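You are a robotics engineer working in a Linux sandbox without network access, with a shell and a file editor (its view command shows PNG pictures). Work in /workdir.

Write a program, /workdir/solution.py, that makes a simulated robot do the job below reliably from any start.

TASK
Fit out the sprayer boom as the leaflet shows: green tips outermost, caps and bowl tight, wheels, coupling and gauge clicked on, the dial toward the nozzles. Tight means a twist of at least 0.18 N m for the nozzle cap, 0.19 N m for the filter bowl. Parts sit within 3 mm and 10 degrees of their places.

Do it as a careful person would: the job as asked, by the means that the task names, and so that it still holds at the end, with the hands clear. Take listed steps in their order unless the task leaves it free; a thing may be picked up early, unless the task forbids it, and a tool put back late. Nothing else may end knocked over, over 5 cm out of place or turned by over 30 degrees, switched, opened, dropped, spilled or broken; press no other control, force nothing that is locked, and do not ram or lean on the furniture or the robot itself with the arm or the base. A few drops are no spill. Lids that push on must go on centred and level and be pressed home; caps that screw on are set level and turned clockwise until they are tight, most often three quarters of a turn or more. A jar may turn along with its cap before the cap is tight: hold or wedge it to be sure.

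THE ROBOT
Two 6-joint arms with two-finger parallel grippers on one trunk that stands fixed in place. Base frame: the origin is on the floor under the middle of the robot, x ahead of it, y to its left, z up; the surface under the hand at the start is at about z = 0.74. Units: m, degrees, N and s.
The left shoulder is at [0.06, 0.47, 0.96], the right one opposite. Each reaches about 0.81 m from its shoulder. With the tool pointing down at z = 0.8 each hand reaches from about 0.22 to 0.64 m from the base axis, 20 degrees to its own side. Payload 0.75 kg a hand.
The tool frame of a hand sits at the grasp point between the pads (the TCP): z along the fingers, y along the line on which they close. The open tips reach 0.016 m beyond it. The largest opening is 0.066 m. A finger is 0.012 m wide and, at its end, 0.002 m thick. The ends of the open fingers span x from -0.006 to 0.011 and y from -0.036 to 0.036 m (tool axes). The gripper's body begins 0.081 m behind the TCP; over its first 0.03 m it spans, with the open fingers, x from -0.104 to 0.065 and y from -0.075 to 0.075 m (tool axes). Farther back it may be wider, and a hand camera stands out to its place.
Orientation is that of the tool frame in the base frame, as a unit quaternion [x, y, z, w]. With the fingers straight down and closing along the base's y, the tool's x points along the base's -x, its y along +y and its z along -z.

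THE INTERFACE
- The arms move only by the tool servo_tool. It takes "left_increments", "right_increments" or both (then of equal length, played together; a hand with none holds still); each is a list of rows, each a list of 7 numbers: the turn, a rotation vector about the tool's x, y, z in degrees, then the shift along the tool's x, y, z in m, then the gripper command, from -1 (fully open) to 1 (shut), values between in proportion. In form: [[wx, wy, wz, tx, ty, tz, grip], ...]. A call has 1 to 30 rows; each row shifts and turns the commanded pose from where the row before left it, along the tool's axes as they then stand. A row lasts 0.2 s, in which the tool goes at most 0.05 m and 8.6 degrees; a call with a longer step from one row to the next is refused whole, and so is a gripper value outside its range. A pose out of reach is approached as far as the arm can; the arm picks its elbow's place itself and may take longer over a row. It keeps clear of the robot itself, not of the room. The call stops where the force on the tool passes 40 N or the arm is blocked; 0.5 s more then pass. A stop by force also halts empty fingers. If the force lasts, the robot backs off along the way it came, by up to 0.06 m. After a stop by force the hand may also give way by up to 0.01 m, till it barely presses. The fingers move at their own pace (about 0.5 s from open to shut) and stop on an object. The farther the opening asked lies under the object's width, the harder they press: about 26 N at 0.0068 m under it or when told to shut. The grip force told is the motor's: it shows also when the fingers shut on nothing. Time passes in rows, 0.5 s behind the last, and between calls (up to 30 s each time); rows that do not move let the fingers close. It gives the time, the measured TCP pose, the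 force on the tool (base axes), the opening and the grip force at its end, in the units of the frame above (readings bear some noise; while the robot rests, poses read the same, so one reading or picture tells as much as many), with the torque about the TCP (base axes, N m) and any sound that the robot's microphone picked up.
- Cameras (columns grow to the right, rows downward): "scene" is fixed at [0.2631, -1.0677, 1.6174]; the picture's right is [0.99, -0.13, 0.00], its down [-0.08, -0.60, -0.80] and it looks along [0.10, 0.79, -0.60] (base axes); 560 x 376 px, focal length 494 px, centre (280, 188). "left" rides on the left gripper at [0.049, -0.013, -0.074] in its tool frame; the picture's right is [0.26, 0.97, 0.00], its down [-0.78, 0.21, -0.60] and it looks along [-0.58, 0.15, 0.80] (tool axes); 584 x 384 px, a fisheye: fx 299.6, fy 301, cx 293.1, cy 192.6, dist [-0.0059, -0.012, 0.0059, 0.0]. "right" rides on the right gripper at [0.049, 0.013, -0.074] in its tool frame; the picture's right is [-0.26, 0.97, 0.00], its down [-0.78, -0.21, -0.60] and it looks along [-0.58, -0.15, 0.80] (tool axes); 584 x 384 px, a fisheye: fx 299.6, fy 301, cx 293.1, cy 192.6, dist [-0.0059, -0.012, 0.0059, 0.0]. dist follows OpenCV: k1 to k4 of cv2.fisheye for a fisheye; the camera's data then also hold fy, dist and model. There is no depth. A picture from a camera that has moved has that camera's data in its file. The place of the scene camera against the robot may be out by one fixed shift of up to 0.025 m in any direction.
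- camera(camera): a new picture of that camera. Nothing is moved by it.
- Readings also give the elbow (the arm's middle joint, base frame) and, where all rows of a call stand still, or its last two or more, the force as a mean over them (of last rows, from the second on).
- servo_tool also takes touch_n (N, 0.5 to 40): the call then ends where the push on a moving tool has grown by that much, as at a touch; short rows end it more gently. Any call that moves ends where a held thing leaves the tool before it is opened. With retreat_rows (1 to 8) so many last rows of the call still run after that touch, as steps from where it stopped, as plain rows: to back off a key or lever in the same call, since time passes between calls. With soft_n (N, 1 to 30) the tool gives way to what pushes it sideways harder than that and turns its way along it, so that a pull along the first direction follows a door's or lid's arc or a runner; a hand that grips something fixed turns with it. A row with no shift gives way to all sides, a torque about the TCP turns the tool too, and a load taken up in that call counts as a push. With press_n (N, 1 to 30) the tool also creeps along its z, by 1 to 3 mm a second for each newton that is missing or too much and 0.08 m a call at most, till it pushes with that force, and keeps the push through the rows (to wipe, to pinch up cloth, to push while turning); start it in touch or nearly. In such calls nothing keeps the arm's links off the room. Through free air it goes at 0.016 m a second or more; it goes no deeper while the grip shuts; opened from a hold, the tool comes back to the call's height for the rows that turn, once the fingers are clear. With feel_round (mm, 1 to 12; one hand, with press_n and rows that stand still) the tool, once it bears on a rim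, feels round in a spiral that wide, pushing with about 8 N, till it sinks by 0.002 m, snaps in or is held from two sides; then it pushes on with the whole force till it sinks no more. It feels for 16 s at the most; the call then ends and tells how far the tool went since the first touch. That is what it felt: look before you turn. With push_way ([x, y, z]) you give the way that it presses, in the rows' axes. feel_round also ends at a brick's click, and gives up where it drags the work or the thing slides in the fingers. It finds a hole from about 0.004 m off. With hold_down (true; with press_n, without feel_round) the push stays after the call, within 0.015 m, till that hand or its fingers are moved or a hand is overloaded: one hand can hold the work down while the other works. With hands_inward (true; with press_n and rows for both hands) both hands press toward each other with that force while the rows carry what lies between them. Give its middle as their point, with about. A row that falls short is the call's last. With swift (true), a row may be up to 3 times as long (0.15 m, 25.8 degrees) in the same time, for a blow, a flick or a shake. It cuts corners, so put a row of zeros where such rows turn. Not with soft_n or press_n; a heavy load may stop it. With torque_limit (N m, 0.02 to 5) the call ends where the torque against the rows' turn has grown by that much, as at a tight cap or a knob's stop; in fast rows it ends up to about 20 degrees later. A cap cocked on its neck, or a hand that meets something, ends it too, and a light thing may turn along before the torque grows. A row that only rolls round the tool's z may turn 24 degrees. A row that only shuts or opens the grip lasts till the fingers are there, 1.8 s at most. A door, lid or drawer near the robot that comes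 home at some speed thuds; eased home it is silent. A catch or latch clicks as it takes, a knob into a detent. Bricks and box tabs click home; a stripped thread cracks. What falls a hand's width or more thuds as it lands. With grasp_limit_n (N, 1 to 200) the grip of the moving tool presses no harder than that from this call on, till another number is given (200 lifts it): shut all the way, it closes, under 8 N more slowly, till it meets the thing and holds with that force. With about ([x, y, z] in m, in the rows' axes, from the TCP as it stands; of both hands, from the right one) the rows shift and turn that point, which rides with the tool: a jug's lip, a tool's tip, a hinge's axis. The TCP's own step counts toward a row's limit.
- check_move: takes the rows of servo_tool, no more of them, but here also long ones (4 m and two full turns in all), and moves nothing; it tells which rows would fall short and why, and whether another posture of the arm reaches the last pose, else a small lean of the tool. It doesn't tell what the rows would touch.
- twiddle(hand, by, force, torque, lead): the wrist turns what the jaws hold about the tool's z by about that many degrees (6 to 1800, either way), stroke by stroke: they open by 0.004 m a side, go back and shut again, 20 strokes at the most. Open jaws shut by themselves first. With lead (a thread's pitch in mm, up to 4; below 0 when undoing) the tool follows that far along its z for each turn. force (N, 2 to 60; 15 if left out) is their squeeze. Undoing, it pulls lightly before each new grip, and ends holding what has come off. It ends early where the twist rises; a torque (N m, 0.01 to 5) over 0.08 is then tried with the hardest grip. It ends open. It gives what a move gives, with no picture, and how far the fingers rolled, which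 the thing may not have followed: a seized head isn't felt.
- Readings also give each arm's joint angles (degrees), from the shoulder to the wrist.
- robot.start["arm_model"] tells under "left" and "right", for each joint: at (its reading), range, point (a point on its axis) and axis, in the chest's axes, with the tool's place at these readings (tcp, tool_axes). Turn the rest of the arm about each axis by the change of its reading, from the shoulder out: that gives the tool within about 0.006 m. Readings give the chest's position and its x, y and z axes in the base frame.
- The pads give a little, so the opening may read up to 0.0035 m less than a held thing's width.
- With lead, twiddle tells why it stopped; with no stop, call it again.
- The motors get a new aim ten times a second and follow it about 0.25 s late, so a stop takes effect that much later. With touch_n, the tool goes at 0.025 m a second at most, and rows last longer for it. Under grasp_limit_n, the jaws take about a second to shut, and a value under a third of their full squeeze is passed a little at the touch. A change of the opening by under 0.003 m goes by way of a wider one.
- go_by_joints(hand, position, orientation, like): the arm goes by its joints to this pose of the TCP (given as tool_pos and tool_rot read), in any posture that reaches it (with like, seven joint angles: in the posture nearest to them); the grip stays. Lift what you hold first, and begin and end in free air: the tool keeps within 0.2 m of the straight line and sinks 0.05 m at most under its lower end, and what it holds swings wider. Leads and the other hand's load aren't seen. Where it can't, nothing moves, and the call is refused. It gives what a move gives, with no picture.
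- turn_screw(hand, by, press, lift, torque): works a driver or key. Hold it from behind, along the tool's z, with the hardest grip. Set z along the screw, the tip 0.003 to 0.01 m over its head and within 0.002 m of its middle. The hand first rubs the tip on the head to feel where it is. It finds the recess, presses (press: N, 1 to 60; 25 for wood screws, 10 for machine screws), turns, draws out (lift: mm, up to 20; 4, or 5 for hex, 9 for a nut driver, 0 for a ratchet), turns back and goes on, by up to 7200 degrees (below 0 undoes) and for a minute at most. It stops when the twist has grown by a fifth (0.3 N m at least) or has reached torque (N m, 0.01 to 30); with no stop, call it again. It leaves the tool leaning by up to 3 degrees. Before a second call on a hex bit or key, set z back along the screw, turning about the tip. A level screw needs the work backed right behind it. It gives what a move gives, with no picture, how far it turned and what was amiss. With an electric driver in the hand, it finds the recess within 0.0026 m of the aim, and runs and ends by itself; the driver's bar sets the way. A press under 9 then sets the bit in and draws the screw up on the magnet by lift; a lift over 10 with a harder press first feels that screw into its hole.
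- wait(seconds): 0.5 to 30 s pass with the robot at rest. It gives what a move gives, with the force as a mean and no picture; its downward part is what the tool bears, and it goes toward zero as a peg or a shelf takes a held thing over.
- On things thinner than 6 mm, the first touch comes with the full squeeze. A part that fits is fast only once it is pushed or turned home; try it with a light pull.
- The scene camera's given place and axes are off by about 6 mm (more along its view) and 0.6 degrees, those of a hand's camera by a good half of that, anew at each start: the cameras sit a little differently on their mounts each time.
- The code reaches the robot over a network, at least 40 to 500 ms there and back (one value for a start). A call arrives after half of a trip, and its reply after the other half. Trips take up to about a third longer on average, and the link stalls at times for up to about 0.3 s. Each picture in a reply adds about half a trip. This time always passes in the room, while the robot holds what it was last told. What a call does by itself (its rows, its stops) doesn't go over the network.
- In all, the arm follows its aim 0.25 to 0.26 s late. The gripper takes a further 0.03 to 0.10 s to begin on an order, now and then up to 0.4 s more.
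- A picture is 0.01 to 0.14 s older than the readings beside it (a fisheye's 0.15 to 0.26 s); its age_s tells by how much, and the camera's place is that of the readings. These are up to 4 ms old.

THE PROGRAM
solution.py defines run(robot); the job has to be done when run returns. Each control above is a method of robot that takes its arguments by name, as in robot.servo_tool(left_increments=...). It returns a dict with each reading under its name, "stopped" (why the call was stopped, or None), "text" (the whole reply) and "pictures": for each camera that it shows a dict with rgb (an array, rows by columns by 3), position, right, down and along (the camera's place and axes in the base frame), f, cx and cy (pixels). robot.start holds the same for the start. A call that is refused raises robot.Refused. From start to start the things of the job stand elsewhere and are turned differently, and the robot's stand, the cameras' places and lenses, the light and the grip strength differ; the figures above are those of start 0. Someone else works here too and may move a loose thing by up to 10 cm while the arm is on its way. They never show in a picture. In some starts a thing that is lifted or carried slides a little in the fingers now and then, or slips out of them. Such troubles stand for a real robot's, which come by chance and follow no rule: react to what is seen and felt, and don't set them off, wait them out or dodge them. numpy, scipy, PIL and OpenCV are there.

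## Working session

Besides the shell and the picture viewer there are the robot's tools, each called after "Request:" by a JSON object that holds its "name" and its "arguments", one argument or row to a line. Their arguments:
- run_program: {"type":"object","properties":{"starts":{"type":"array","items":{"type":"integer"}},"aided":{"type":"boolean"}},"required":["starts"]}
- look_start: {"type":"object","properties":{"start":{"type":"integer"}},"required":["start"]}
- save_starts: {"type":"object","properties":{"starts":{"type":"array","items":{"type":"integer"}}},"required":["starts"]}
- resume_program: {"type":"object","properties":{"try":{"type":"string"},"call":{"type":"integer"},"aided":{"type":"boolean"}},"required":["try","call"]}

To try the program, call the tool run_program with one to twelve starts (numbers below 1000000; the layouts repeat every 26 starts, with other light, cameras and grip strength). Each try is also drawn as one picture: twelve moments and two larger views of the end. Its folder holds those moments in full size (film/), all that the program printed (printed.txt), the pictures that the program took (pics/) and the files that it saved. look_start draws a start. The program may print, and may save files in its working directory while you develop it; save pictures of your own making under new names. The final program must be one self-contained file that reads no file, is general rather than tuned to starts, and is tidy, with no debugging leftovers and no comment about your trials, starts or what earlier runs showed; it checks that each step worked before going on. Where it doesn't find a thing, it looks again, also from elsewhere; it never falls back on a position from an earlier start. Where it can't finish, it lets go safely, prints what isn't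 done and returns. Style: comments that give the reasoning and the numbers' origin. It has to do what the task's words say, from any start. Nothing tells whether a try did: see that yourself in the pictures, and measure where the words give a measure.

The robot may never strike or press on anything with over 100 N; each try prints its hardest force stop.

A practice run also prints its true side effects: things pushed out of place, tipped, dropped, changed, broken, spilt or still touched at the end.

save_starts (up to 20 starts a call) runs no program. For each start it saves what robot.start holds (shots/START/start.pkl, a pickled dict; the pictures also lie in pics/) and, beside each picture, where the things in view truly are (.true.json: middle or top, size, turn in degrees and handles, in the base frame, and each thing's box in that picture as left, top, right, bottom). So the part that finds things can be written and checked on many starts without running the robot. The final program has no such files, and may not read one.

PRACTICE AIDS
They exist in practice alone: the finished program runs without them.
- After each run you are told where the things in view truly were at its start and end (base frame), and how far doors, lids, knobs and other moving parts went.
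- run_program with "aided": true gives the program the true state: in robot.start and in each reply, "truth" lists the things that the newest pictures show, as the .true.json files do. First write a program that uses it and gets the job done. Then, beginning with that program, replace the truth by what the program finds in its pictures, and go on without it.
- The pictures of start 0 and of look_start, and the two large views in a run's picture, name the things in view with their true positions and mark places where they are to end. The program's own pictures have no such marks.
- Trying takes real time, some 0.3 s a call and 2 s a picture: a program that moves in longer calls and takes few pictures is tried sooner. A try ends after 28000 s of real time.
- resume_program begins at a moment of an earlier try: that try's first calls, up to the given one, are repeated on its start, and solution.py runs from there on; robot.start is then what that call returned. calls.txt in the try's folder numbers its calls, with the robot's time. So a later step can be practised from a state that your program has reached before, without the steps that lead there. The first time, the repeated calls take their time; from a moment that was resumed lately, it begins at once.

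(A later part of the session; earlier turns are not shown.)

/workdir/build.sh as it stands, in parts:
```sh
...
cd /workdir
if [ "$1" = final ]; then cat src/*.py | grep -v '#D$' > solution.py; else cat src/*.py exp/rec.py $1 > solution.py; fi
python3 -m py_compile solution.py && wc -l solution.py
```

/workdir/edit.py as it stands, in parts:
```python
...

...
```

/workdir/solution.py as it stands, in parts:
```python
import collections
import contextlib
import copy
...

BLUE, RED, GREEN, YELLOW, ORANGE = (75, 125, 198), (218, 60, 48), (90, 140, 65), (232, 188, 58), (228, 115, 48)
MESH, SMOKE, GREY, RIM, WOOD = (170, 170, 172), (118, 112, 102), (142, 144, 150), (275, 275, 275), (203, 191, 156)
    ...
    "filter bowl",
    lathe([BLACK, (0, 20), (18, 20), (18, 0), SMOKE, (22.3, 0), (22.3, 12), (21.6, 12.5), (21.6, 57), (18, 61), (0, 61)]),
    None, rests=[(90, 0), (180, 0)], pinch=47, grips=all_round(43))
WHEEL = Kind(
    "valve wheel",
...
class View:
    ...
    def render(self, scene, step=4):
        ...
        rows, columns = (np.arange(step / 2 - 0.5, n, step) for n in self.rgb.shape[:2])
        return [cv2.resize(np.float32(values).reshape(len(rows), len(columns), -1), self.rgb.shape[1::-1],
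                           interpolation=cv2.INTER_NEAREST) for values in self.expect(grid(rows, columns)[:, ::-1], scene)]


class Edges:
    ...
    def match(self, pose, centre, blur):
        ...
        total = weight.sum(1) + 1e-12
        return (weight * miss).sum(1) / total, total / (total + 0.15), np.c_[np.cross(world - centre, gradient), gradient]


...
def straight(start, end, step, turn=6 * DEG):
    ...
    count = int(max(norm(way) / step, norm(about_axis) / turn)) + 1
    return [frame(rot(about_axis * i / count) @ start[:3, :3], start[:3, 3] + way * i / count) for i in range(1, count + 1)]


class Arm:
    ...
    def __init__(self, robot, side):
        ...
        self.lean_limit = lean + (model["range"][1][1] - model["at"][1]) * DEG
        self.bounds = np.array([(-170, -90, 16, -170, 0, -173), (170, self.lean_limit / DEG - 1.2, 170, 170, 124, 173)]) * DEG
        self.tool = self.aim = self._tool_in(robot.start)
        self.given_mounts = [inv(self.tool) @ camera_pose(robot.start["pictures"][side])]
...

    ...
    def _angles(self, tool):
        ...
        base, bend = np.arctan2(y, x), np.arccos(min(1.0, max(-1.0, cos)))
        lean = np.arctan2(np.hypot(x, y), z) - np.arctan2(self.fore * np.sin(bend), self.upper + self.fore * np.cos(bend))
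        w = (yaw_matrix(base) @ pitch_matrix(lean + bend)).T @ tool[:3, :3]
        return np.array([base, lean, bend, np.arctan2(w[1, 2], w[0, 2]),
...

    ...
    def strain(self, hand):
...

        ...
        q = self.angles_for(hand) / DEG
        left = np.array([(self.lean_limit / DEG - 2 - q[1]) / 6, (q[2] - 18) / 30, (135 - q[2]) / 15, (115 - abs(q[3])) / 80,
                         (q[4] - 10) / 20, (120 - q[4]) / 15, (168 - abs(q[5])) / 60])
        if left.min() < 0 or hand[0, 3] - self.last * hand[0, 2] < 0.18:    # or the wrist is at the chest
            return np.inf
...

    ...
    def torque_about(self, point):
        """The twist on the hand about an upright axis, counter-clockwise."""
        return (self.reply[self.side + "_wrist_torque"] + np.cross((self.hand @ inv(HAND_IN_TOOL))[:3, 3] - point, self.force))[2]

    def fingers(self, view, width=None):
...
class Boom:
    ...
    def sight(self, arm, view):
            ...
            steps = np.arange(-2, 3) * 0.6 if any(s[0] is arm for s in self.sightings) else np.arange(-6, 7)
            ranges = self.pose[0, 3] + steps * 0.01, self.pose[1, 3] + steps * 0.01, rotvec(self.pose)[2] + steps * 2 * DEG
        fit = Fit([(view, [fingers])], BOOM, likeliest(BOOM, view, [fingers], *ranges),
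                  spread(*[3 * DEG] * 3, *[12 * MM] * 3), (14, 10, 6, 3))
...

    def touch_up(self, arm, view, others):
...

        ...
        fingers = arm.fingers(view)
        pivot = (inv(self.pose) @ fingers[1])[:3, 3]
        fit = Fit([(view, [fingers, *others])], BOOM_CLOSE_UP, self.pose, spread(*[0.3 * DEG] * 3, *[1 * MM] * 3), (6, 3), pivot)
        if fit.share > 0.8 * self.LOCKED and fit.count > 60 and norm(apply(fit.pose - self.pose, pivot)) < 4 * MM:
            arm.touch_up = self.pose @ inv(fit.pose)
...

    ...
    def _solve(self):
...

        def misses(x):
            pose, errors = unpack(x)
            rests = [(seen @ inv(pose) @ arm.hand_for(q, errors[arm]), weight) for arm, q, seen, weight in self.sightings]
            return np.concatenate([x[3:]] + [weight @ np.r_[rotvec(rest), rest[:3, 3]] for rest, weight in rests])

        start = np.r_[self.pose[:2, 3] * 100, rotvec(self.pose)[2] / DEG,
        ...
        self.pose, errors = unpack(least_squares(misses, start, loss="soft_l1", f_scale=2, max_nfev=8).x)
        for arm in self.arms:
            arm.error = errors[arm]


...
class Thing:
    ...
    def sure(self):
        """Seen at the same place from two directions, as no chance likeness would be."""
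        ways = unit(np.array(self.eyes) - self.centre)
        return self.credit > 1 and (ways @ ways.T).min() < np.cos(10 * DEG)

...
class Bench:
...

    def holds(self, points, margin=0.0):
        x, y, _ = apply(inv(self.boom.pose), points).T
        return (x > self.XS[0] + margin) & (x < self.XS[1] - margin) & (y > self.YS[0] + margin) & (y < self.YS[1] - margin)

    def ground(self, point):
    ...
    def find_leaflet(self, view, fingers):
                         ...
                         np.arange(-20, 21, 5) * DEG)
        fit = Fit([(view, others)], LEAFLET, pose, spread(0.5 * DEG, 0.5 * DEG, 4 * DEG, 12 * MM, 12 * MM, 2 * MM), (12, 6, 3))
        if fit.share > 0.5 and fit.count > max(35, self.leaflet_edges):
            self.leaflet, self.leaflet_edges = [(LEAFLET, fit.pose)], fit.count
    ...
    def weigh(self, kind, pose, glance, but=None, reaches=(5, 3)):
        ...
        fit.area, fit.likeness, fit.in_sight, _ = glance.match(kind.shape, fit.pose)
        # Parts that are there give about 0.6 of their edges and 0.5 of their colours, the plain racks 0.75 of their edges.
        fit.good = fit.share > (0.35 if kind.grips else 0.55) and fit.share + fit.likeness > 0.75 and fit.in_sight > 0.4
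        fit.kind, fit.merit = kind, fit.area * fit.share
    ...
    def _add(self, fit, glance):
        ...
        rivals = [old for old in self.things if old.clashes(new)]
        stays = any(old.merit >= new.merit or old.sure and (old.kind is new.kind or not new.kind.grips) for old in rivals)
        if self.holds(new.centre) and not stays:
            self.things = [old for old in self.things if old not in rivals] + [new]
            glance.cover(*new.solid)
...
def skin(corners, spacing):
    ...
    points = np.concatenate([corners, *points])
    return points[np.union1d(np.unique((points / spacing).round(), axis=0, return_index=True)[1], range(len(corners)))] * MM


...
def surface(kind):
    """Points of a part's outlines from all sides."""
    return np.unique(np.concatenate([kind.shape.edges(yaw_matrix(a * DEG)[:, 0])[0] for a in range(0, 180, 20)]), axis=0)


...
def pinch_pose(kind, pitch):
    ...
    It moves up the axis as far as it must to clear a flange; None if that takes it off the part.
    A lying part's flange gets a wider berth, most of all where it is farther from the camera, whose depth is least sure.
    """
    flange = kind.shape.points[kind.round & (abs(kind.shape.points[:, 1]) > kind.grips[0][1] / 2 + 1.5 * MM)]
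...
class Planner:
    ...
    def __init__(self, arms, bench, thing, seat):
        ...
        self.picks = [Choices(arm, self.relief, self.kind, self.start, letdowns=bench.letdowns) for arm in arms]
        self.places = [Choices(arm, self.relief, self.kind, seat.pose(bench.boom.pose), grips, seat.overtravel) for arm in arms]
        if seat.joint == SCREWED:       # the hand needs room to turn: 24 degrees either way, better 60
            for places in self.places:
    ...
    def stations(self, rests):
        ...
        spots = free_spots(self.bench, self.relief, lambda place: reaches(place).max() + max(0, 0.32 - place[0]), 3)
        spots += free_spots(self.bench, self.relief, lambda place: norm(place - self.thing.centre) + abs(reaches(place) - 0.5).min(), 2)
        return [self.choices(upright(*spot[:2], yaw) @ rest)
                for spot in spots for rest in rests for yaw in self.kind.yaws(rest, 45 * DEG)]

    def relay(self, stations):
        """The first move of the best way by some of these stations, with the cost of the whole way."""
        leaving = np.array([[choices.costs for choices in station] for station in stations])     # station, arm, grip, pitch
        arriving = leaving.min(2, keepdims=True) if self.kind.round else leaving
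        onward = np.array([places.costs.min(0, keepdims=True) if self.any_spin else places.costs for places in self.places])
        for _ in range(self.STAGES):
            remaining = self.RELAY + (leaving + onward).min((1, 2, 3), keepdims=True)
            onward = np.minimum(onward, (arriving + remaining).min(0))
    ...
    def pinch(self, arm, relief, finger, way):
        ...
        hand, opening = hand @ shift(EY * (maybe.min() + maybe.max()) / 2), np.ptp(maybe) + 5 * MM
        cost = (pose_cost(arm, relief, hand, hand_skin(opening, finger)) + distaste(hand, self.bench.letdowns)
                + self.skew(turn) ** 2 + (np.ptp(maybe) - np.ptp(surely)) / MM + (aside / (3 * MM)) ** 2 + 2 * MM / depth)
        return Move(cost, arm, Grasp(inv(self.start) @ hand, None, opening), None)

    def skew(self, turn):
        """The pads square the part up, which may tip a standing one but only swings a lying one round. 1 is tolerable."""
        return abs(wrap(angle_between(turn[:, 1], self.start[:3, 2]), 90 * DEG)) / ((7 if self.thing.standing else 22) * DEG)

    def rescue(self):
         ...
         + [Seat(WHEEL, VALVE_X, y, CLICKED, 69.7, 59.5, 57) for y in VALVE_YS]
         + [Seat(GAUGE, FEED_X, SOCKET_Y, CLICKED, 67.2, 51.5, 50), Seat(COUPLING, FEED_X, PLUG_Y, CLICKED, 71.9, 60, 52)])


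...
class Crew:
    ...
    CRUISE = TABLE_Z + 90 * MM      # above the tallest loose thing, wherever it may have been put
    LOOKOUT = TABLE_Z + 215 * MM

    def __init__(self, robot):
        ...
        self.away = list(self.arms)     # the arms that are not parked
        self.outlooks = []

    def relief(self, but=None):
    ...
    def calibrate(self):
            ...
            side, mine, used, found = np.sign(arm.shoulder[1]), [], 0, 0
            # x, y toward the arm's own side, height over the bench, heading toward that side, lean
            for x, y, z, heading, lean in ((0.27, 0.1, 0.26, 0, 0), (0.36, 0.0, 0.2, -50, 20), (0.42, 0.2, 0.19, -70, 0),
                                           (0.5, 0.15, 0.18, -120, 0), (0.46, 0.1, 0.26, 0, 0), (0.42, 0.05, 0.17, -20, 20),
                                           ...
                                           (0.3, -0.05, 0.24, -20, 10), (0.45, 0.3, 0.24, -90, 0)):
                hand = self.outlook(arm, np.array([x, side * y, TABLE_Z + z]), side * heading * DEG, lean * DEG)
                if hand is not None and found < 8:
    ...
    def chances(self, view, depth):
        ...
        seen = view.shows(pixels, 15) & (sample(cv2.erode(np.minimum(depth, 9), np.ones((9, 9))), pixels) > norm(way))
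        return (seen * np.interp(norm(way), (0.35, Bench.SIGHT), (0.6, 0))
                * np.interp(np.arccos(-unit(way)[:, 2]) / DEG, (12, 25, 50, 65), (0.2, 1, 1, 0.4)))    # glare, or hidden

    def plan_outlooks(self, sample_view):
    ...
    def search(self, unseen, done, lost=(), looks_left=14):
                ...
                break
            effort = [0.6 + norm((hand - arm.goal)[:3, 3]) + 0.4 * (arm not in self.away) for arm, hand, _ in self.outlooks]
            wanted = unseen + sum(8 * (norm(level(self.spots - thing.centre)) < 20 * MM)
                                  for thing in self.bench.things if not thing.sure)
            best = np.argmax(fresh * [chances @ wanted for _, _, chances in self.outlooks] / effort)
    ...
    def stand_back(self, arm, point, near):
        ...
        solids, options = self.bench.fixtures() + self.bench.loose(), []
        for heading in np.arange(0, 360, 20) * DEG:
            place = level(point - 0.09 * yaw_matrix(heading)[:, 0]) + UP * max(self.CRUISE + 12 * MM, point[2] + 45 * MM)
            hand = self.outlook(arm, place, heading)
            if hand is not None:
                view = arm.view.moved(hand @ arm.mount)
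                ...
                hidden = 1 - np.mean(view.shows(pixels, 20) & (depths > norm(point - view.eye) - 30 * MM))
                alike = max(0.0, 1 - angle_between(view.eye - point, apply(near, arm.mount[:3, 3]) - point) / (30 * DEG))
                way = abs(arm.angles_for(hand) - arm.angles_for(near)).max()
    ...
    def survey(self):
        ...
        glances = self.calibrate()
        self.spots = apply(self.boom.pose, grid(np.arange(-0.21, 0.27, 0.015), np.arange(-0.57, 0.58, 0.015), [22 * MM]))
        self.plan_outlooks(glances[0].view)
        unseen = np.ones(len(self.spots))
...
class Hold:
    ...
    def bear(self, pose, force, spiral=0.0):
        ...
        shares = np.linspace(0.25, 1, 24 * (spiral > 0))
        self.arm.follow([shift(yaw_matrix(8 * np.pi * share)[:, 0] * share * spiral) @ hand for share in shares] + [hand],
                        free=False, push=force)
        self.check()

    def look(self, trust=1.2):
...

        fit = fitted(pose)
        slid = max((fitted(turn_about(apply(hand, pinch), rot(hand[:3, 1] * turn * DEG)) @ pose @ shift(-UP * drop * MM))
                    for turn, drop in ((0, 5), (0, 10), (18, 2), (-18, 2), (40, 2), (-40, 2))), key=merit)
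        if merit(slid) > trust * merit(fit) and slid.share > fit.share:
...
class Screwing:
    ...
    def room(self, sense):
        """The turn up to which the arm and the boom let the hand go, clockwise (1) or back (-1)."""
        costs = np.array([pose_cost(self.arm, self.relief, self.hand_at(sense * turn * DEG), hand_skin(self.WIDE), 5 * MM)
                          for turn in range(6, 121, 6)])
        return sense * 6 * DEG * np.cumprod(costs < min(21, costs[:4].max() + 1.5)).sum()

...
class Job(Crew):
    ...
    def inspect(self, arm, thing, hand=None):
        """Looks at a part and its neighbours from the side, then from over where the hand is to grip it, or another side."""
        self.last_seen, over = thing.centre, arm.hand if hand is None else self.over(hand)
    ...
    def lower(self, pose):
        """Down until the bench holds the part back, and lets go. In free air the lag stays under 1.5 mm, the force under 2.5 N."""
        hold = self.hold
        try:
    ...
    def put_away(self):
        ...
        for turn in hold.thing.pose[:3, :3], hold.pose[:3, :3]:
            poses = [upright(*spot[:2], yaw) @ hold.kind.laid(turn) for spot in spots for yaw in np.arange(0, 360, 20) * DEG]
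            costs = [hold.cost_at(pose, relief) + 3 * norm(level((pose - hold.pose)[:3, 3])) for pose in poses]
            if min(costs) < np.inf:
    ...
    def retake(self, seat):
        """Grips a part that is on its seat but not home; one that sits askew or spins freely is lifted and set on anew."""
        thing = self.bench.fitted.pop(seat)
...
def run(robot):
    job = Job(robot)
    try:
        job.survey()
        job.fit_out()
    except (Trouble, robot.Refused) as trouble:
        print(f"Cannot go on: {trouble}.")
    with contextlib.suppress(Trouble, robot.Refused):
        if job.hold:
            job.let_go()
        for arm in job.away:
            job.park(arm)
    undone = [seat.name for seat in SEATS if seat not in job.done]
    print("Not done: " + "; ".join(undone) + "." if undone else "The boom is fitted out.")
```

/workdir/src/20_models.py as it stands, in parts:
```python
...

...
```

```bash
cd /workdir && export OMP_NUM_THREADS=1 && cat > ed13.py <<'EOF'
from edit import *
import re,glob
sub(G,'import collections\n','''"""Fits out the sprayer boom: strainers, tips, caps, screen, bowl, wheels, gauge, coupling, in the leaflet's order.

The parts leave about a millimetre of play, while the arms' readings are out by several millimetres and degrees.
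So everything is measured with the hand cameras, by fitting solid models of the things to edges in the pictures:

- The boom, seen in varied postures, gives its own place and the errors of each arm (Boom, Crew.calibrate).
- The loose things are found and kept track of, and each is looked at again just before it is gripped (Bench).
- Grasps are chosen against a height map. A part that no one grasp can take to its seat is set down on the way,
  to change hands or to be stood up (Planner).
- A held part is measured in the fingers before it is set on, as it may have slid (Hold).
- A seat counts as done once a picture shows its part at home and, where they apply, the twist has been felt or
  the catch heard. If not, the step is tried again (Job).
"""

import collections
''')
sub(P,'''    lathe([BLACK, (0, 20), (18, 20), (18, 0), SMOKE, (22.3, 0), (22.3, 12), (21.6, 12.5), (21.6, 57), (18, 61), (0, 61)]),
''','''    lathe([BLACK, (0, 20), (18, 20), (18, 0), SMOKE, (22.3, 0), (22.3, 12), (21.6, 12.5), (21.6, 57), (18, 61),
           (0, 61)]),
''')
sub(V,'''        return [cv2.resize(np.float32(values).reshape(len(rows), len(columns), -1), self.rgb.shape[1::-1],
                           interpolation=cv2.INTER_NEAREST) for values in self.expect(grid(rows, columns)[:, ::-1], scene)]
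''','''        return [cv2.resize(np.float32(values).reshape(len(rows), len(columns), -1), self.rgb.shape[1::-1],
                           interpolation=cv2.INTER_NEAREST)
                for values in self.expect(grid(rows, columns)[:, ::-1], scene)]
''')
sub(V,'''        return (weight * miss).sum(1) / total, total / (total + 0.15), np.c_[np.cross(world - centre, gradient), gradient]
''','''        slope = np.c_[np.cross(world - centre, gradient), gradient]
        return (weight * miss).sum(1) / total, total / (total + 0.15), slope
''')
sub(A,'''    return [frame(rot(about_axis * i / count) @ start[:3, :3], start[:3, 3] + way * i / count) for i in range(1, count + 1)]
''','''    return [frame(rot(about_axis * i / count) @ start[:3, :3], start[:3, 3] + way * i / count)
            for i in range(1, count + 1)]
''')
sub(A,'''        self.bounds = np.array([(-170, -90, 16, -170, 0, -173), (170, self.lean_limit / DEG - 1.2, 170, 170, 124, 173)]) * DEG
''','''        self.bounds = DEG * np.array([(-170, -90, 16, -170, 0, -173),       # a little inside the joints' ranges
                                      (170, self.lean_limit / DEG - 1.2, 170, 170, 124, 173)])
''')
sub(A,'''        lean = np.arctan2(np.hypot(x, y), z) - np.arctan2(self.fore * np.sin(bend), self.upper + self.fore * np.cos(bend))
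''','''        lean = (np.arctan2(np.hypot(x, y), z)
                - np.arctan2(self.fore * np.sin(bend), self.upper + self.fore * np.cos(bend)))
''')
sub(A,'''        left = np.array([(self.lean_limit / DEG - 2 - q[1]) / 6, (q[2] - 18) / 30, (135 - q[2]) / 15, (115 - abs(q[3])) / 80,
                         (q[4] - 10) / 20, (120 - q[4]) / 15, (168 - abs(q[5])) / 60])
''','''        left = np.array([(self.lean_limit / DEG - 2 - q[1]) / 6, (q[2] - 18) / 30, (135 - q[2]) / 15,
                         (115 - abs(q[3])) / 80, (q[4] - 10) / 20, (120 - q[4]) / 15, (168 - abs(q[5])) / 60])
''')
sub(A,'''        return (self.reply[self.side + "_wrist_torque"] + np.cross((self.hand @ inv(HAND_IN_TOOL))[:3, 3] - point, self.force))[2]
''','''        lever = (self.hand @ inv(HAND_IN_TOOL))[:3, 3] - point
        return (self.reply[self.side + "_wrist_torque"] + np.cross(lever, self.force))[2]
''')
sub(B,'''            ranges = self.pose[0, 3] + steps * 0.01, self.pose[1, 3] + steps * 0.01, rotvec(self.pose)[2] + steps * 2 * DEG
''','''            (x, y), yaw = self.pose[:2, 3], rotvec(self.pose)[2]
            ranges = x + steps * 0.01, y + steps * 0.01, yaw + steps * 2 * DEG
''')
sub(B,'''        pivot = (inv(self.pose) @ fingers[1])[:3, 3]
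        fit = Fit([(view, [fingers, *others])], BOOM_CLOSE_UP, self.pose, spread(*[0.3 * DEG] * 3, *[1 * MM] * 3), (6, 3), pivot)
''','''        pivot, belief = (inv(self.pose) @ fingers[1])[:3, 3], spread(*[0.3 * DEG] * 3, *[1 * MM] * 3)
        fit = Fit([(view, [fingers, *others])], BOOM_CLOSE_UP, self.pose, belief, (6, 3), pivot)
''')
sub(B,'''            rests = [(seen @ inv(pose) @ arm.hand_for(q, errors[arm]), weight) for arm, q, seen, weight in self.sightings]
''','''            rests = [(seen @ inv(pose) @ arm.hand_for(q, errors[arm]), weight)
                     for arm, q, seen, weight in self.sightings]
''')
sub(BE,'''    def holds(self, points, margin=0.0):
        x, y, _ = apply(inv(self.boom.pose), points).T
        return (x > self.XS[0] + margin) & (x < self.XS[1] - margin) & (y > self.YS[0] + margin) & (y < self.YS[1] - margin)
''','''    def holds(self, points):
        x, y, _ = apply(inv(self.boom.pose), points).T
        return (x > self.XS[0]) & (x < self.XS[1]) & (y > self.YS[0]) & (y < self.YS[1])
''')
sub(BE,'''        fit = Fit([(view, others)], LEAFLET, pose, spread(0.5 * DEG, 0.5 * DEG, 4 * DEG, 12 * MM, 12 * MM, 2 * MM), (12, 6, 3))
''','''        belief = spread(0.5 * DEG, 0.5 * DEG, 4 * DEG, 12 * MM, 12 * MM, 2 * MM)
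        fit = Fit([(view, others)], LEAFLET, pose, belief, (12, 6, 3))
''')
sub(BE,'''        # Parts that are there give about 0.6 of their edges and 0.5 of their colours, the plain racks 0.75 of their edges.
''','''        # A part that is there gives about 0.6 of its edges and 0.5 of its colours, a plain rack 0.75 of its edges.
''')
sub(BE,'''        stays = any(old.merit >= new.merit or old.sure and (old.kind is new.kind or not new.kind.grips) for old in rivals)
''','''        stays = any(old.merit >= new.merit or old.sure and (old.kind is new.kind or not new.kind.grips)
                    for old in rivals)
''')
sub(PL,'''    return points[np.union1d(np.unique((points / spacing).round(), axis=0, return_index=True)[1], range(len(corners)))] * MM
''','''    thinned = np.unique((points / spacing).round(), axis=0, return_index=True)[1]
    return points[np.union1d(thinned, range(len(corners)))] * MM
''')
sub(PL,'''    return np.unique(np.concatenate([kind.shape.edges(yaw_matrix(a * DEG)[:, 0])[0] for a in range(0, 180, 20)]), axis=0)
''','''    outlines = [kind.shape.edges(yaw_matrix(a * DEG)[:, 0])[0] for a in range(0, 180, 20)]
    return np.unique(np.concatenate(outlines), axis=0)
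''')
sub(PL,'''    A lying part's flange gets a wider berth, most of all where it is farther from the camera, whose depth is least sure.
''','''    A lying part's flange gets a wider berth, most of all on the far side from the camera, whose depth is least sure.
''')
sub(PL,'''        self.places = [Choices(arm, self.relief, self.kind, seat.pose(bench.boom.pose), grips, seat.overtravel) for arm in arms]
''','''        home = seat.pose(bench.boom.pose)
        self.places = [Choices(arm, self.relief, self.kind, home, grips, seat.overtravel) for arm in arms]
''')
sub(PL,'''        spots += free_spots(self.bench, self.relief, lambda place: norm(place - self.thing.centre) + abs(reaches(place) - 0.5).min(), 2)
''','''        spots += free_spots(self.bench, self.relief,
                            lambda place: norm(place - self.thing.centre) + abs(reaches(place) - 0.5).min(), 2)
''')
sub(PL,'''        """The first move of the best way by some of these stations, with the cost of the whole way."""
        leaving = np.array([[choices.costs for choices in station] for station in stations])     # station, arm, grip, pitch
''','''        """The first move of the best way by some of these stations, with the cost of the whole way.

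        The costs are indexed by station, arm, grip and pitch. Each round of the loop allows one more stop.
        """
        leaving = np.array([[choices.costs for choices in station] for station in stations])
''')
sub(PL,'''        onward = np.array([places.costs.min(0, keepdims=True) if self.any_spin else places.costs for places in self.places])
''','''        onward = np.array([places.costs.min(0, keepdims=True) if self.any_spin else places.costs
                           for places in self.places])
''')
sub(PL,'''        cost = (pose_cost(arm, relief, hand, hand_skin(opening, finger)) + distaste(hand, self.bench.letdowns)
                + self.skew(turn) ** 2 + (np.ptp(maybe) - np.ptp(surely)) / MM + (aside / (3 * MM)) ** 2 + 2 * MM / depth)
''','''        unsure = (np.ptp(maybe) - np.ptp(surely)) / MM + (aside / (3 * MM)) ** 2 + 2 * MM / depth
        cost = (pose_cost(arm, relief, hand, hand_skin(opening, finger)) + distaste(hand, self.bench.letdowns)
                + self.skew(turn) ** 2 + unsure)
''')
sub(PL,'''        """The pads square the part up, which may tip a standing one but only swings a lying one round. 1 is tolerable."""
        return abs(wrap(angle_between(turn[:, 1], self.start[:3, 2]), 90 * DEG)) / ((7 if self.thing.standing else 22) * DEG)
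''','''        """How far a hand is from square to the part; 1 is tolerable.

        The pads square the part up, which may tip a standing one but only swings a lying one round.
        """
        tolerable = (7 if self.thing.standing else 22) * DEG
        return abs(wrap(angle_between(turn[:, 1], self.start[:3, 2]), 90 * DEG)) / tolerable
''')
sub(PL,'''         + [Seat(GAUGE, FEED_X, SOCKET_Y, CLICKED, 67.2, 51.5, 50), Seat(COUPLING''','''         + [Seat(GAUGE, FEED_X, SOCKET_Y, CLICKED, 67.2, 51.5, 50),
            Seat(COUPLING''')
span(C,'''            # x, y toward the arm's own side, height over the bench, heading toward that side, lean
''','''                hand = self.outlook(arm, np.array([x, side * y''','''            for x, y, z, heading, lean in self.POSTURES:
''')
sub(C,'''    LOOKOUT = TABLE_Z + 215 * MM
''','''    LOOKOUT = TABLE_Z + 215 * MM    # from here the camera takes in about as much bench as it can make out
    # For calibrating, poses over the bench that between them turn every joint: x, y toward
    # the arm's own side, height over the bench, heading toward that side, and lean.
    POSTURES = ((0.27, 0.1, 0.26, 0, 0), (0.36, 0.0, 0.2, -50, 20), (0.42, 0.2, 0.19, -70, 0),
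                (0.5, 0.15, 0.18, -120, 0), (0.46, 0.1, 0.26, 0, 0), (0.42, 0.05, 0.17, -20, 20),
                (0.33, 0.1, 0.19, 20, 0), (0.4, 0.12, 0.15, -45, 10), (0.3, 0.25, 0.26, -20, 0),
                (0.3, -0.05, 0.24, -20, 10), (0.45, 0.3, 0.24, -90, 0))
''')
sub(C,'''        return (seen * np.interp(norm(way), (0.35, Bench.SIGHT), (0.6, 0))
                * np.interp(np.arccos(-unit(way)[:, 2]) / DEG, (12, 25, 50, 65), (0.2, 1, 1, 0.4)))    # glare, or hidden
''','''        slant = np.arccos(-unit(way)[:, 2]) / DEG       # from above there is glare; from low down things hide others
        return (seen * np.interp(norm(way), (0.35, Bench.SIGHT), (0.6, 0))
                * np.interp(slant, (12, 25, 50, 65), (0.2, 1, 1, 0.4)))
''')
sub(C,'''        for arm in self.arms:
            for x, y, heading in grid((0.27, 0.37, 0.47, 0.56), np.arange(-0.6, 0.61, 0.12), np.arange(-135, 136, 45) * DEG):
''','''        """Lists poses all over each arm's reach, with what each would reveal."""
        headings = np.arange(-135, 136, 45) * DEG
        for arm in self.arms:
            for x, y, heading in grid((0.27, 0.37, 0.47, 0.56), np.arange(-0.6, 0.61, 0.12), headings):
''')
sub(C,'''            effort = [0.6 + norm((hand - arm.goal)[:3, 3]) + 0.4 * (arm not in self.away) for arm, hand, _ in self.outlooks]
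''','''            effort = [0.6 + norm((hand - arm.goal)[:3, 3]) + 0.4 * (arm not in self.away)
                      for arm, hand, _ in self.outlooks]
''')
sub(C,'''        for heading in np.arange(0, 360, 20) * DEG:
            place = level(point - 0.09 * yaw_matrix(heading)[:, 0]) + UP * max(self.CRUISE + 12 * MM, point[2] + 45 * MM)
            hand = self.outlook(arm, place, heading)
''','''        height, last_eye = max(self.CRUISE + 12 * MM, point[2] + 45 * MM), apply(near, arm.mount[:3, 3])
        for heading in np.arange(0, 360, 20) * DEG:
            hand = self.outlook(arm, level(point - 0.09 * yaw_matrix(heading)[:, 0]) + UP * height, heading)
''')
sub(C,'''angle_between(view.eye - point, apply(near, arm.mount[:3, 3]) - point)''','''angle_between(view.eye - point, last_eye - point)''')
sub(C,'''        self.spots = apply(self.boom.pose, grid(np.arange(-0.21, 0.27, 0.015), np.arange(-0.57, 0.58, 0.015), [22 * MM]))
''','''        xs, ys = np.arange(-0.21, 0.27, 0.015), np.arange(-0.57, 0.58, 0.015)
        self.spots = apply(self.boom.pose, grid(xs, ys, [22 * MM]))
''')
sub(C,'''        self.outlooks = []
''','''        self.spots, self.outlooks = None, []    # where a thing might be, and from where to look for it
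''')
sub(J,'''        self.arm.follow([shift(yaw_matrix(8 * np.pi * share)[:, 0] * share * spiral) @ hand for share in shares] + [hand],
                        free=False, push=force)
''','''        circling = [shift(yaw_matrix(8 * np.pi * share)[:, 0] * share * spiral) @ hand for share in shares]
        self.arm.follow(circling + [hand], free=False, push=force)
''')
sub(J,'''        fit = fitted(pose)
        slid = max((fitted(turn_about(apply(hand, pinch), rot(hand[:3, 1] * turn * DEG)) @ pose @ shift(-UP * drop * MM))
''','''        fit, pivot = fitted(pose), apply(hand, pinch)
        slid = max((fitted(turn_about(pivot, rot(hand[:3, 1] * turn * DEG)) @ pose @ shift(-UP * drop * MM))
''')
sub(J,'''        costs = np.array([pose_cost(self.arm, self.relief, self.hand_at(sense * turn * DEG), hand_skin(self.WIDE), 5 * MM)
                          for turn in range(6, 121, 6)])
''','''        hands = [self.hand_at(sense * turn * DEG) for turn in range(6, 121, 6)]
        costs = np.array([pose_cost(self.arm, self.relief, hand, hand_skin(self.WIDE), 5 * MM) for hand in hands])
''')
sub(J,'''"""Looks at a part and its neighbours from the side, then from over where the hand is to grip it, or another side."""''',
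 '''"""Looks at a part and its neighbours from the side, then from over the planned grip or from another side."""''')
sub(J,'''        """Down until the bench holds the part back, and lets go. In free air the lag stays under 1.5 mm, the force under 2.5 N."""
''','''        """Lowers the part until the bench holds it back, and lets go.

        In free air the hand's lag stays under 1.5 mm, and the force under 2.5 N.
        """
''')
sub(J,'''            poses = [upright(*spot[:2], yaw) @ hold.kind.laid(turn) for spot in spots for yaw in np.arange(0, 360, 20) * DEG]
''','''            rest = hold.kind.laid(turn)
            poses = [upright(*spot[:2], yaw) @ rest for spot in spots for yaw in np.arange(0, 360, 20) * DEG]
''')
sub(J,'''"""Grips a part that is on its seat but not home; one that sits askew or spins freely is lifted and set on anew."""''',
 '''"""Grips a part that is on its seat but not home; one that sits askew or spins freely is set on anew."""''')
# robustness
sub(BE,'''        ways = unit(np.array(self.eyes) - self.centre)
''','''        ways = unit(np.reshape(self.eyes, (-1, 3)) - self.centre)
''')
sub(J,'''    except (Trouble, robot.Refused) as trouble:
        print(f"Cannot go on: {trouble}.")
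    with contextlib.suppress(Trouble, robot.Refused):
        if job.hold:
            job.let_go()
        for arm in job.away:
            job.park(arm)
''','''    except failures as trouble:
        note(traceback.format_exc())  #D
        print(f"Cannot go on: {trouble}.")
        with contextlib.suppress(*failures):
            job.tidy_up()
    for arm in job.away:
        with contextlib.suppress(*failures):
            job.park(arm)
''')
sub(J,'''    job = Job(robot)
''','''    job = Job(robot)
    failures = Trouble, robot.Refused, ValueError       # the last where a fit or a plan has nothing to go on
''')
for f in sorted(glob.glob('src/*.py')):
    s=open(f).read().strip('\n')+'\n'
    open(f,'w').write(s if '10_' in f else '\n' + s if '25_' in f else '\n\n'+s)
EOF
grep -n "holds(" src/*.py | cut -c1-140; python3 ed13.py && ./build.sh final && python3 lint.py; grep -n '.\{121,\}' solution.py; python3 -m pycodestyle --max-line-length=120 solution.py 2>&1 | head; python3 -m pyflakes solution.py 2>&1 | head -3; python3 - <<'EOF'
import re
s=open('/workdir/solution.py').read()
print([s[:m.start()].count('\n') for m in re.finditer(r'\n\n\n\n',s)], [i+1 for i,l in enumerate(s.split('\n')) if l!=l.rstrip()])
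i=s.index('BLUE, RED'); print(s[i-300:i+300])
EOF
```

```text
src/60_bench.py:131:    def holds(self, points, margin=0.0):
src/60_bench.py:159:        pixels = pixels[view.shows(pixels) & self.holds(view.on_level(pixels, TABLE_Z))]
src/60_bench.py:266:                if (self.holds(place) and not glance.covered[row, column]
src/60_bench.py:282:        if self.holds(new.centre) and not stays:
2281 solution.py
unknown attrs ['Refused', '_replace', 'as_matrix', 'as_rotvec', 'camera', 'cost', 'default_rng', 'end', 'equations', 'from_matrix', 'from_quat', 'from_rotvec', 'normal', 'servo_tool', 'simplices', 'x']
unused []
python3.13: No module named pycodestyle
python3.13: No module named pyflakes
[] []
z) for y in (4.5, 29)
               for x, z in ((-24, -52), (16, -52), (26, -60), (27, -76), (20, -101), (-38, -101))]


def finger_pair(corners, opening):
    return [piece for side in (1, -1)
            for piece in hull([(x, side * (y + opening / MM / 2), z) for x, y, z in corners], FINGER)]

BLUE, RED, GREEN, YELLOW, ORANGE = (75, 125, 198), (218, 60, 48), (90, 140, 65), (232, 188, 58), (228, 115, 48)
MESH, SMOKE, GREY, RIM, WOOD = (170, 170, 172), (118, 112, 102), (142, 144, 150), (275, 275, 275), (203, 191, 156)


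class Kind:
    """A sort of loose thing. Its frame is under its middle
```

```bash
cd /workdir && export OMP_NUM_THREADS=1 && cat > ed14.py <<'EOF'
from edit import *
cols='''BLUE, RED, GREEN, YELLOW, ORANGE = (75, 125, 198), (218, 60, 48), (90, 140, 65), (232, 188, 58), (228, 115, 48)
MESH, SMOKE, GREY, RIM, WOOD = (170, 170, 172), (118, 112, 102), (142, 144, 150), (275, 275, 275), (203, 191, 156)
'''
sub(P,'\n'+cols,'')
sub(M,'(225, 180, 85), (90, 55, 15)\n','(225, 180, 85), (90, 55, 15)\n'+cols)
EOF
python3 ed14.py; cat exp/e6.py | head -20; cat > exp/e7.py <<'EOF'
# fault injection: exercise the retake paths
_screw,_click,_insert,_retake=Job.screw,Job.click,Job.insert,Job.retake
SEEN=collections.Counter()
def screw(self,seat,end):
    SEEN[seat]+=1; i=SEATS.index(seat)
    if SEEN[seat]==1 and i==8: note('INJECT no turn'); return False
    if SEEN[seat]==1 and i in(9,13):
        s=Screwing(self.hold,seat,end); s.stroke()
        if i==13: s.regrip(); s.stroke()
        self.turned[seat]+=s.turned; note('INJECT part turn',s.turned/DEG); return False
    r=_screw(self,seat,end)
    if SEEN[seat]==1 and i==10: note('INJECT tight but denied'); return False
    return r
def click(self,end):
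    k=(self.hold.kind.name,round(end[1,3],2)); SEEN[k]+=1
    if SEEN[k]==1 and not self.hold.arm.latched: note('INJECT no click'); self.hold.loosen(); return False
    r=_click(self,end)
    return r
def retake(self,seat):
    note('RETAKE',seat.name)
    if seat is SEATS[14] and not SEEN['lift']:
        SEEN['lift']=1; SEEN['fail']=1; self.turned[seat]=1.0
    return _retake(self,seat)
def insert(self,seat,end):
    if SEEN['fail']: SEEN['fail']=0; note('INJECT insert fails'); raise Trouble('injected')
    return _insert(self,seat,end)
Job.screw,Job.click,Job.insert,Job.retake=screw,click,insert,retake
EOF
./build.sh "exp/e6.py exp/e7.py"
```

```text
2372 solution.py
```

Request:
{"name": "run_program", "arguments": {
  "starts": [8,19,24,25],
  "aided": true
}}

```text
start 8: the program ran to its end; ended at 2040 s after 1060 calls; force stops 0; side effects: none; picture: runs/019_start8/film.png
truly, at the start (base frame, m): nozzle strainer middle [0.692, 0.309, 0.754], turned -150.0 degrees; green spray tip middle [0.62, 0.155, 0.751], turned 157.0 degrees; nozzle strainer middle [0.489, 0.223, 0.754], turned 1.0 degrees; red spray tip middle [0.481, 0.489, 0.751], turned -100.0 degrees; nozzle strainer middle [0.299, 0.099, 0.754], turned -72.0 degrees; red spray tip middle [0.632, 0.252, 0.751], turned 177.0 degrees; nozzle strainer middle [0.36, 0.25, 0.754], turned -130.0 degrees; green spray tip middle [0.311, 0.355, 0.751], turned 107.0 degrees; filter screen middle [0.518, -0.424, 0.766], turned 114.0 degrees; nozzle cap middle [0.652, 0.481, 0.749], turned 90.0 degrees; nozzle cap middle [0.309, 0.166, 0.749], turned -163.0 degrees; nozzle cap middle [0.612, 0.096, 0.749], turned -32.0 degrees; nozzle cap middle [0.338, 0.034, 0.749], turned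 -68.0 degrees; filter bowl middle [0.475, -0.252, 0.77], turned 144.0 degrees; valve wheel middle [0.286, -0.189, 0.75], turned 70.0 degrees; valve wheel middle [0.637, -0.32, 0.75], turned -175.0 degrees
truly, at the end (base frame, m): green spray tip middle [0.435, -0.13, 0.823], turned 170.0 degrees; red spray tip middle [0.435, 0.071, 0.823], turned -15.0 degrees; red spray tip middle [0.434, -0.03, 0.823], turned 169.0 degrees; nozzle cap middle [0.435, -0.03, 0.813], turned 132.0 degrees; nozzle cap middle [0.435, 0.17, 0.813], turned -55.0 degrees; nozzle cap middle [0.435, -0.13, 0.813], turned 77.0 degrees; nozzle cap middle [0.435, 0.07, 0.813], turned 75.0 degrees; filter bowl middle [0.519, 0.062, 0.819], turned -66.0 degrees; valve wheel middle [0.478, -0.08, 0.809], turned 24.0 degrees; valve wheel middle [0.478, 0.12, 0.809], turned -48.0 degrees; pressure gauge middle [0.519, -0.012, 0.829], turned -91.0 degrees; hose coupling middle [0.519, 0.185, 0.815], turned -53.0 degrees; tip block middle [0.45, 0.345, 0.747], turned -90.0 degrees; gauge block middle [0.535, -0.34, 0.75], turned -90.0 degrees; strainer block middle [0.535, 0.345, 0.748], turned -90.0 degrees
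Setback: the left hand has met something.
Setback: injected.
Setback: the coupling is no longer where it was.
The boom is fitted out.

start 19: the program ran to its end; ended at 1920 s after 1020 calls; force stops 0; side effects: none; picture: runs/019_start19/film.png
truly, at the start (base frame, m): nozzle strainer middle [0.367, 0.29, 0.754], turned 44.0 degrees; green spray tip middle [0.282, 0.36, 0.751], turned 70.0 degrees; nozzle strainer middle [0.631, 0.436, 0.754], turned 146.0 degrees; red spray tip middle [0.31, 0.483, 0.751], turned 40.0 degrees; nozzle strainer middle [0.622, 0.142, 0.754], turned -130.0 degrees; red spray tip middle [0.449, 0.588, 0.751], turned 58.0 degrees; nozzle strainer middle [0.586, 0.33, 0.754], turned 165.0 degrees; green spray tip middle [0.354, 0.188, 0.751], turned 96.0 degrees; filter screen middle [0.67, -0.23, 0.766], turned 133.0 degrees; nozzle cap middle [0.354, 0.36, 0.749], turned 145.0 degrees; nozzle cap middle [0.694, 0.473, 0.749], turned -117.0 degrees; nozzle cap middle [0.301, 0.224, 0.749], turned -94.0 degrees; nozzle cap middle [0.626, 0.218, 0.749], turned -47.0 degrees; filter bowl middle [0.397, -0.291, 0.77], turned -91.0 degrees; valve wheel middle [0.588, -0.083, 0.75], turned -15.0 degrees; valve wheel middle [0.312, 0.119, 0.75], turned 152.0 degrees
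truly, at the end (base frame, m): green spray tip middle [0.435, -0.029, 0.823], turned -65.0 degrees; nozzle cap middle [0.435, 0.17, 0.813], turned 33.0 degrees; nozzle cap middle [0.435, -0.03, 0.813], turned -15.0 degrees; nozzle cap middle [0.435, 0.07, 0.813], turned 70.0 degrees; filter bowl middle [0.519, 0.162, 0.819], turned -86.0 degrees; valve wheel middle [0.478, 0.02, 0.809], turned 0.0 degrees; valve wheel middle [0.478, 0.22, 0.809], turned 179.0 degrees; pressure gauge middle [0.519, 0.088, 0.829], turned -90.0 degrees; hose coupling middle [0.519, 0.285, 0.815], turned 16.0 degrees; tip block middle [0.45, 0.445, 0.747], turned -90.0 degrees; strainer block middle [0.535, 0.445, 0.748], turned -90.0 degrees
Setback: the strainer at -150 mm along the boom does not go on.
Setback: the filter bowl is no longer where it was.
Setback: injected.
The boom is fitted out.

start 24: the program ran to its end; ended at 2462 s after 1160 calls; force stops 0; side effects: none; picture: runs/019_start24/film.png
truly, at the start (base frame, m): nozzle strainer middle [0.622, 0.332, 0.754], turned -24.0 degrees; green spray tip middle [0.345, 0.232, 0.751], turned 21.0 degrees; nozzle strainer middle [0.336, 0.389, 0.754], turned 0.0 degrees; red spray tip middle [0.357, 0.508, 0.751], turned 107.0 degrees; nozzle strainer middle [0.402, 0.471, 0.754], turned 109.0 degrees; red spray tip middle [0.279, 0.044, 0.751], turned 12.0 degrees; nozzle strainer middle [0.382, 0.4, 0.754], turned -39.0 degrees; green spray tip middle [0.631, 0.105, 0.751], turned -8.0 degrees; filter screen middle [0.609, -0.117, 0.766], turned -128.0 degrees; nozzle cap middle [0.637, 0.251, 0.749], turned -117.0 degrees; nozzle cap middle [0.507, 0.499, 0.749], turned 121.0 degrees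; nozzle cap middle [0.369, 0.176, 0.749], turned -98.0 degrees; nozzle cap middle [0.322, -0.134, 0.749], turned 141.0 degrees; filter bowl middle [0.334, -0.05, 0.77], turned 154.0 degrees; valve wheel middle [0.294, 0.112, 0.75], turned -52.0 degrees; valve wheel middle [0.305, -0.312, 0.75], turned 74.0 degrees
truly, at the end (base frame, m): green spray tip middle [0.435, 0.169, 0.823], turned 19.0 degrees; red spray tip middle [0.435, 0.069, 0.823], turned -175.0 degrees; red spray tip middle [0.435, -0.031, 0.823], turned 54.0 degrees; green spray tip middle [0.435, -0.13, 0.823], turned 5.0 degrees; nozzle cap middle [0.435, 0.07, 0.813], turned -40.0 degrees; nozzle cap middle [0.435, 0.17, 0.813], turned -136.0 degrees; nozzle cap middle [0.435, -0.13, 0.813], turned -75.0 degrees; nozzle cap middle [0.435, -0.03, 0.813], turned -130.0 degrees; filter bowl middle [0.519, 0.062, 0.819], turned 117.0 degrees; valve wheel middle [0.478, 0.12, 0.809], turned -61.0 degrees; valve wheel middle [0.478, -0.08, 0.809], turned 144.0 degrees; pressure gauge middle [0.519, -0.012, 0.829], turned -91.0 degrees; hose coupling middle [0.519, 0.185, 0.815], turned 11.0 degrees; tip block middle [0.45, 0.345, 0.747], turned -90.0 degrees; strainer block middle [0.535, 0.345, 0.748], turned -90.0 degrees; gauge block middle [0.535, -0.34, 0.75], turned -90.0 degrees
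Setback: the green tip has slid too far in the fingers.
Setback: injected.
Not done: gauge at -32 mm along the boom.

start 25: the program ran to its end; ended at 2244 s after 945 calls; force stops 0; side effects: none; picture: runs/019_start25/film.png
truly, at the start (base frame, m): nozzle strainer middle [0.611, 0.2, 0.754], turned 38.0 degrees; green spray tip middle [0.553, 0.208, 0.751], turned -159.0 degrees; nozzle strainer middle [0.525, 0.076, 0.754], turned 50.0 degrees; red spray tip middle [0.547, 0.294, 0.751], turned -81.0 degrees; nozzle strainer middle [0.452, 0.308, 0.754], turned -96.0 degrees; red spray tip middle [0.437, 0.045, 0.761], turned 170.0 degrees; nozzle strainer middle [0.547, 0.156, 0.754], turned -25.0 degrees; filter screen middle [0.382, -0.342, 0.766], turned -73.0 degrees; nozzle cap middle [0.269, 0.32, 0.749], turned -99.0 degrees; nozzle cap middle [0.561, 0.358, 0.749], turned -153.0 degrees; nozzle cap middle [0.312, 0.059, 0.749], turned 137.0 degrees; nozzle cap middle [0.334, 0.5, 0.749], turned -130.0 degrees; filter bowl middle [0.424, -0.187, 0.77], turned -3.0 degrees; valve wheel middle [0.314, -0.012, 0.75], turned 119.0 degrees; valve wheel middle [0.287, -0.167, 0.75], turned 145.0 degrees; pressure gauge middle [0.592, -0.248, 0.778], turned -106.0 degrees
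truly, at the end (base frame, m): red spray tip middle [0.385, 0.12, 0.823], turned 31.0 degrees; red spray tip middle [0.385, 0.021, 0.823], turned -178.0 degrees; green spray tip middle [0.385, -0.08, 0.823], turned -115.0 degrees; nozzle cap middle [0.385, -0.08, 0.813], turned 47.0 degrees; nozzle cap middle [0.385, 0.22, 0.813], turned -138.0 degrees; nozzle cap middle [0.385, 0.12, 0.813], turned -130.0 degrees; nozzle cap middle [0.385, 0.02, 0.813], turned -126.0 degrees; filter bowl middle [0.469, 0.112, 0.819], turned -92.0 degrees; valve wheel middle [0.428, 0.17, 0.809], turned 144.0 degrees; valve wheel middle [0.428, -0.03, 0.809], turned -169.0 degrees; pressure gauge middle [0.469, 0.038, 0.829], turned -90.0 degrees; hose coupling middle [0.469, 0.235, 0.815], turned -75.0 degrees; tip block middle [0.4, 0.395, 0.747], turned -90.0 degrees; strainer block middle [0.485, 0.395, 0.748], turned -90.0 degrees; gauge block middle [0.485, -0.29, 0.75], turned -90.0 degrees
Setback: the cap is no longer where it was.
Setback: the cap is no longer where it was.
Setback: the coupling is no longer where it was.
The boom is fitted out.
```

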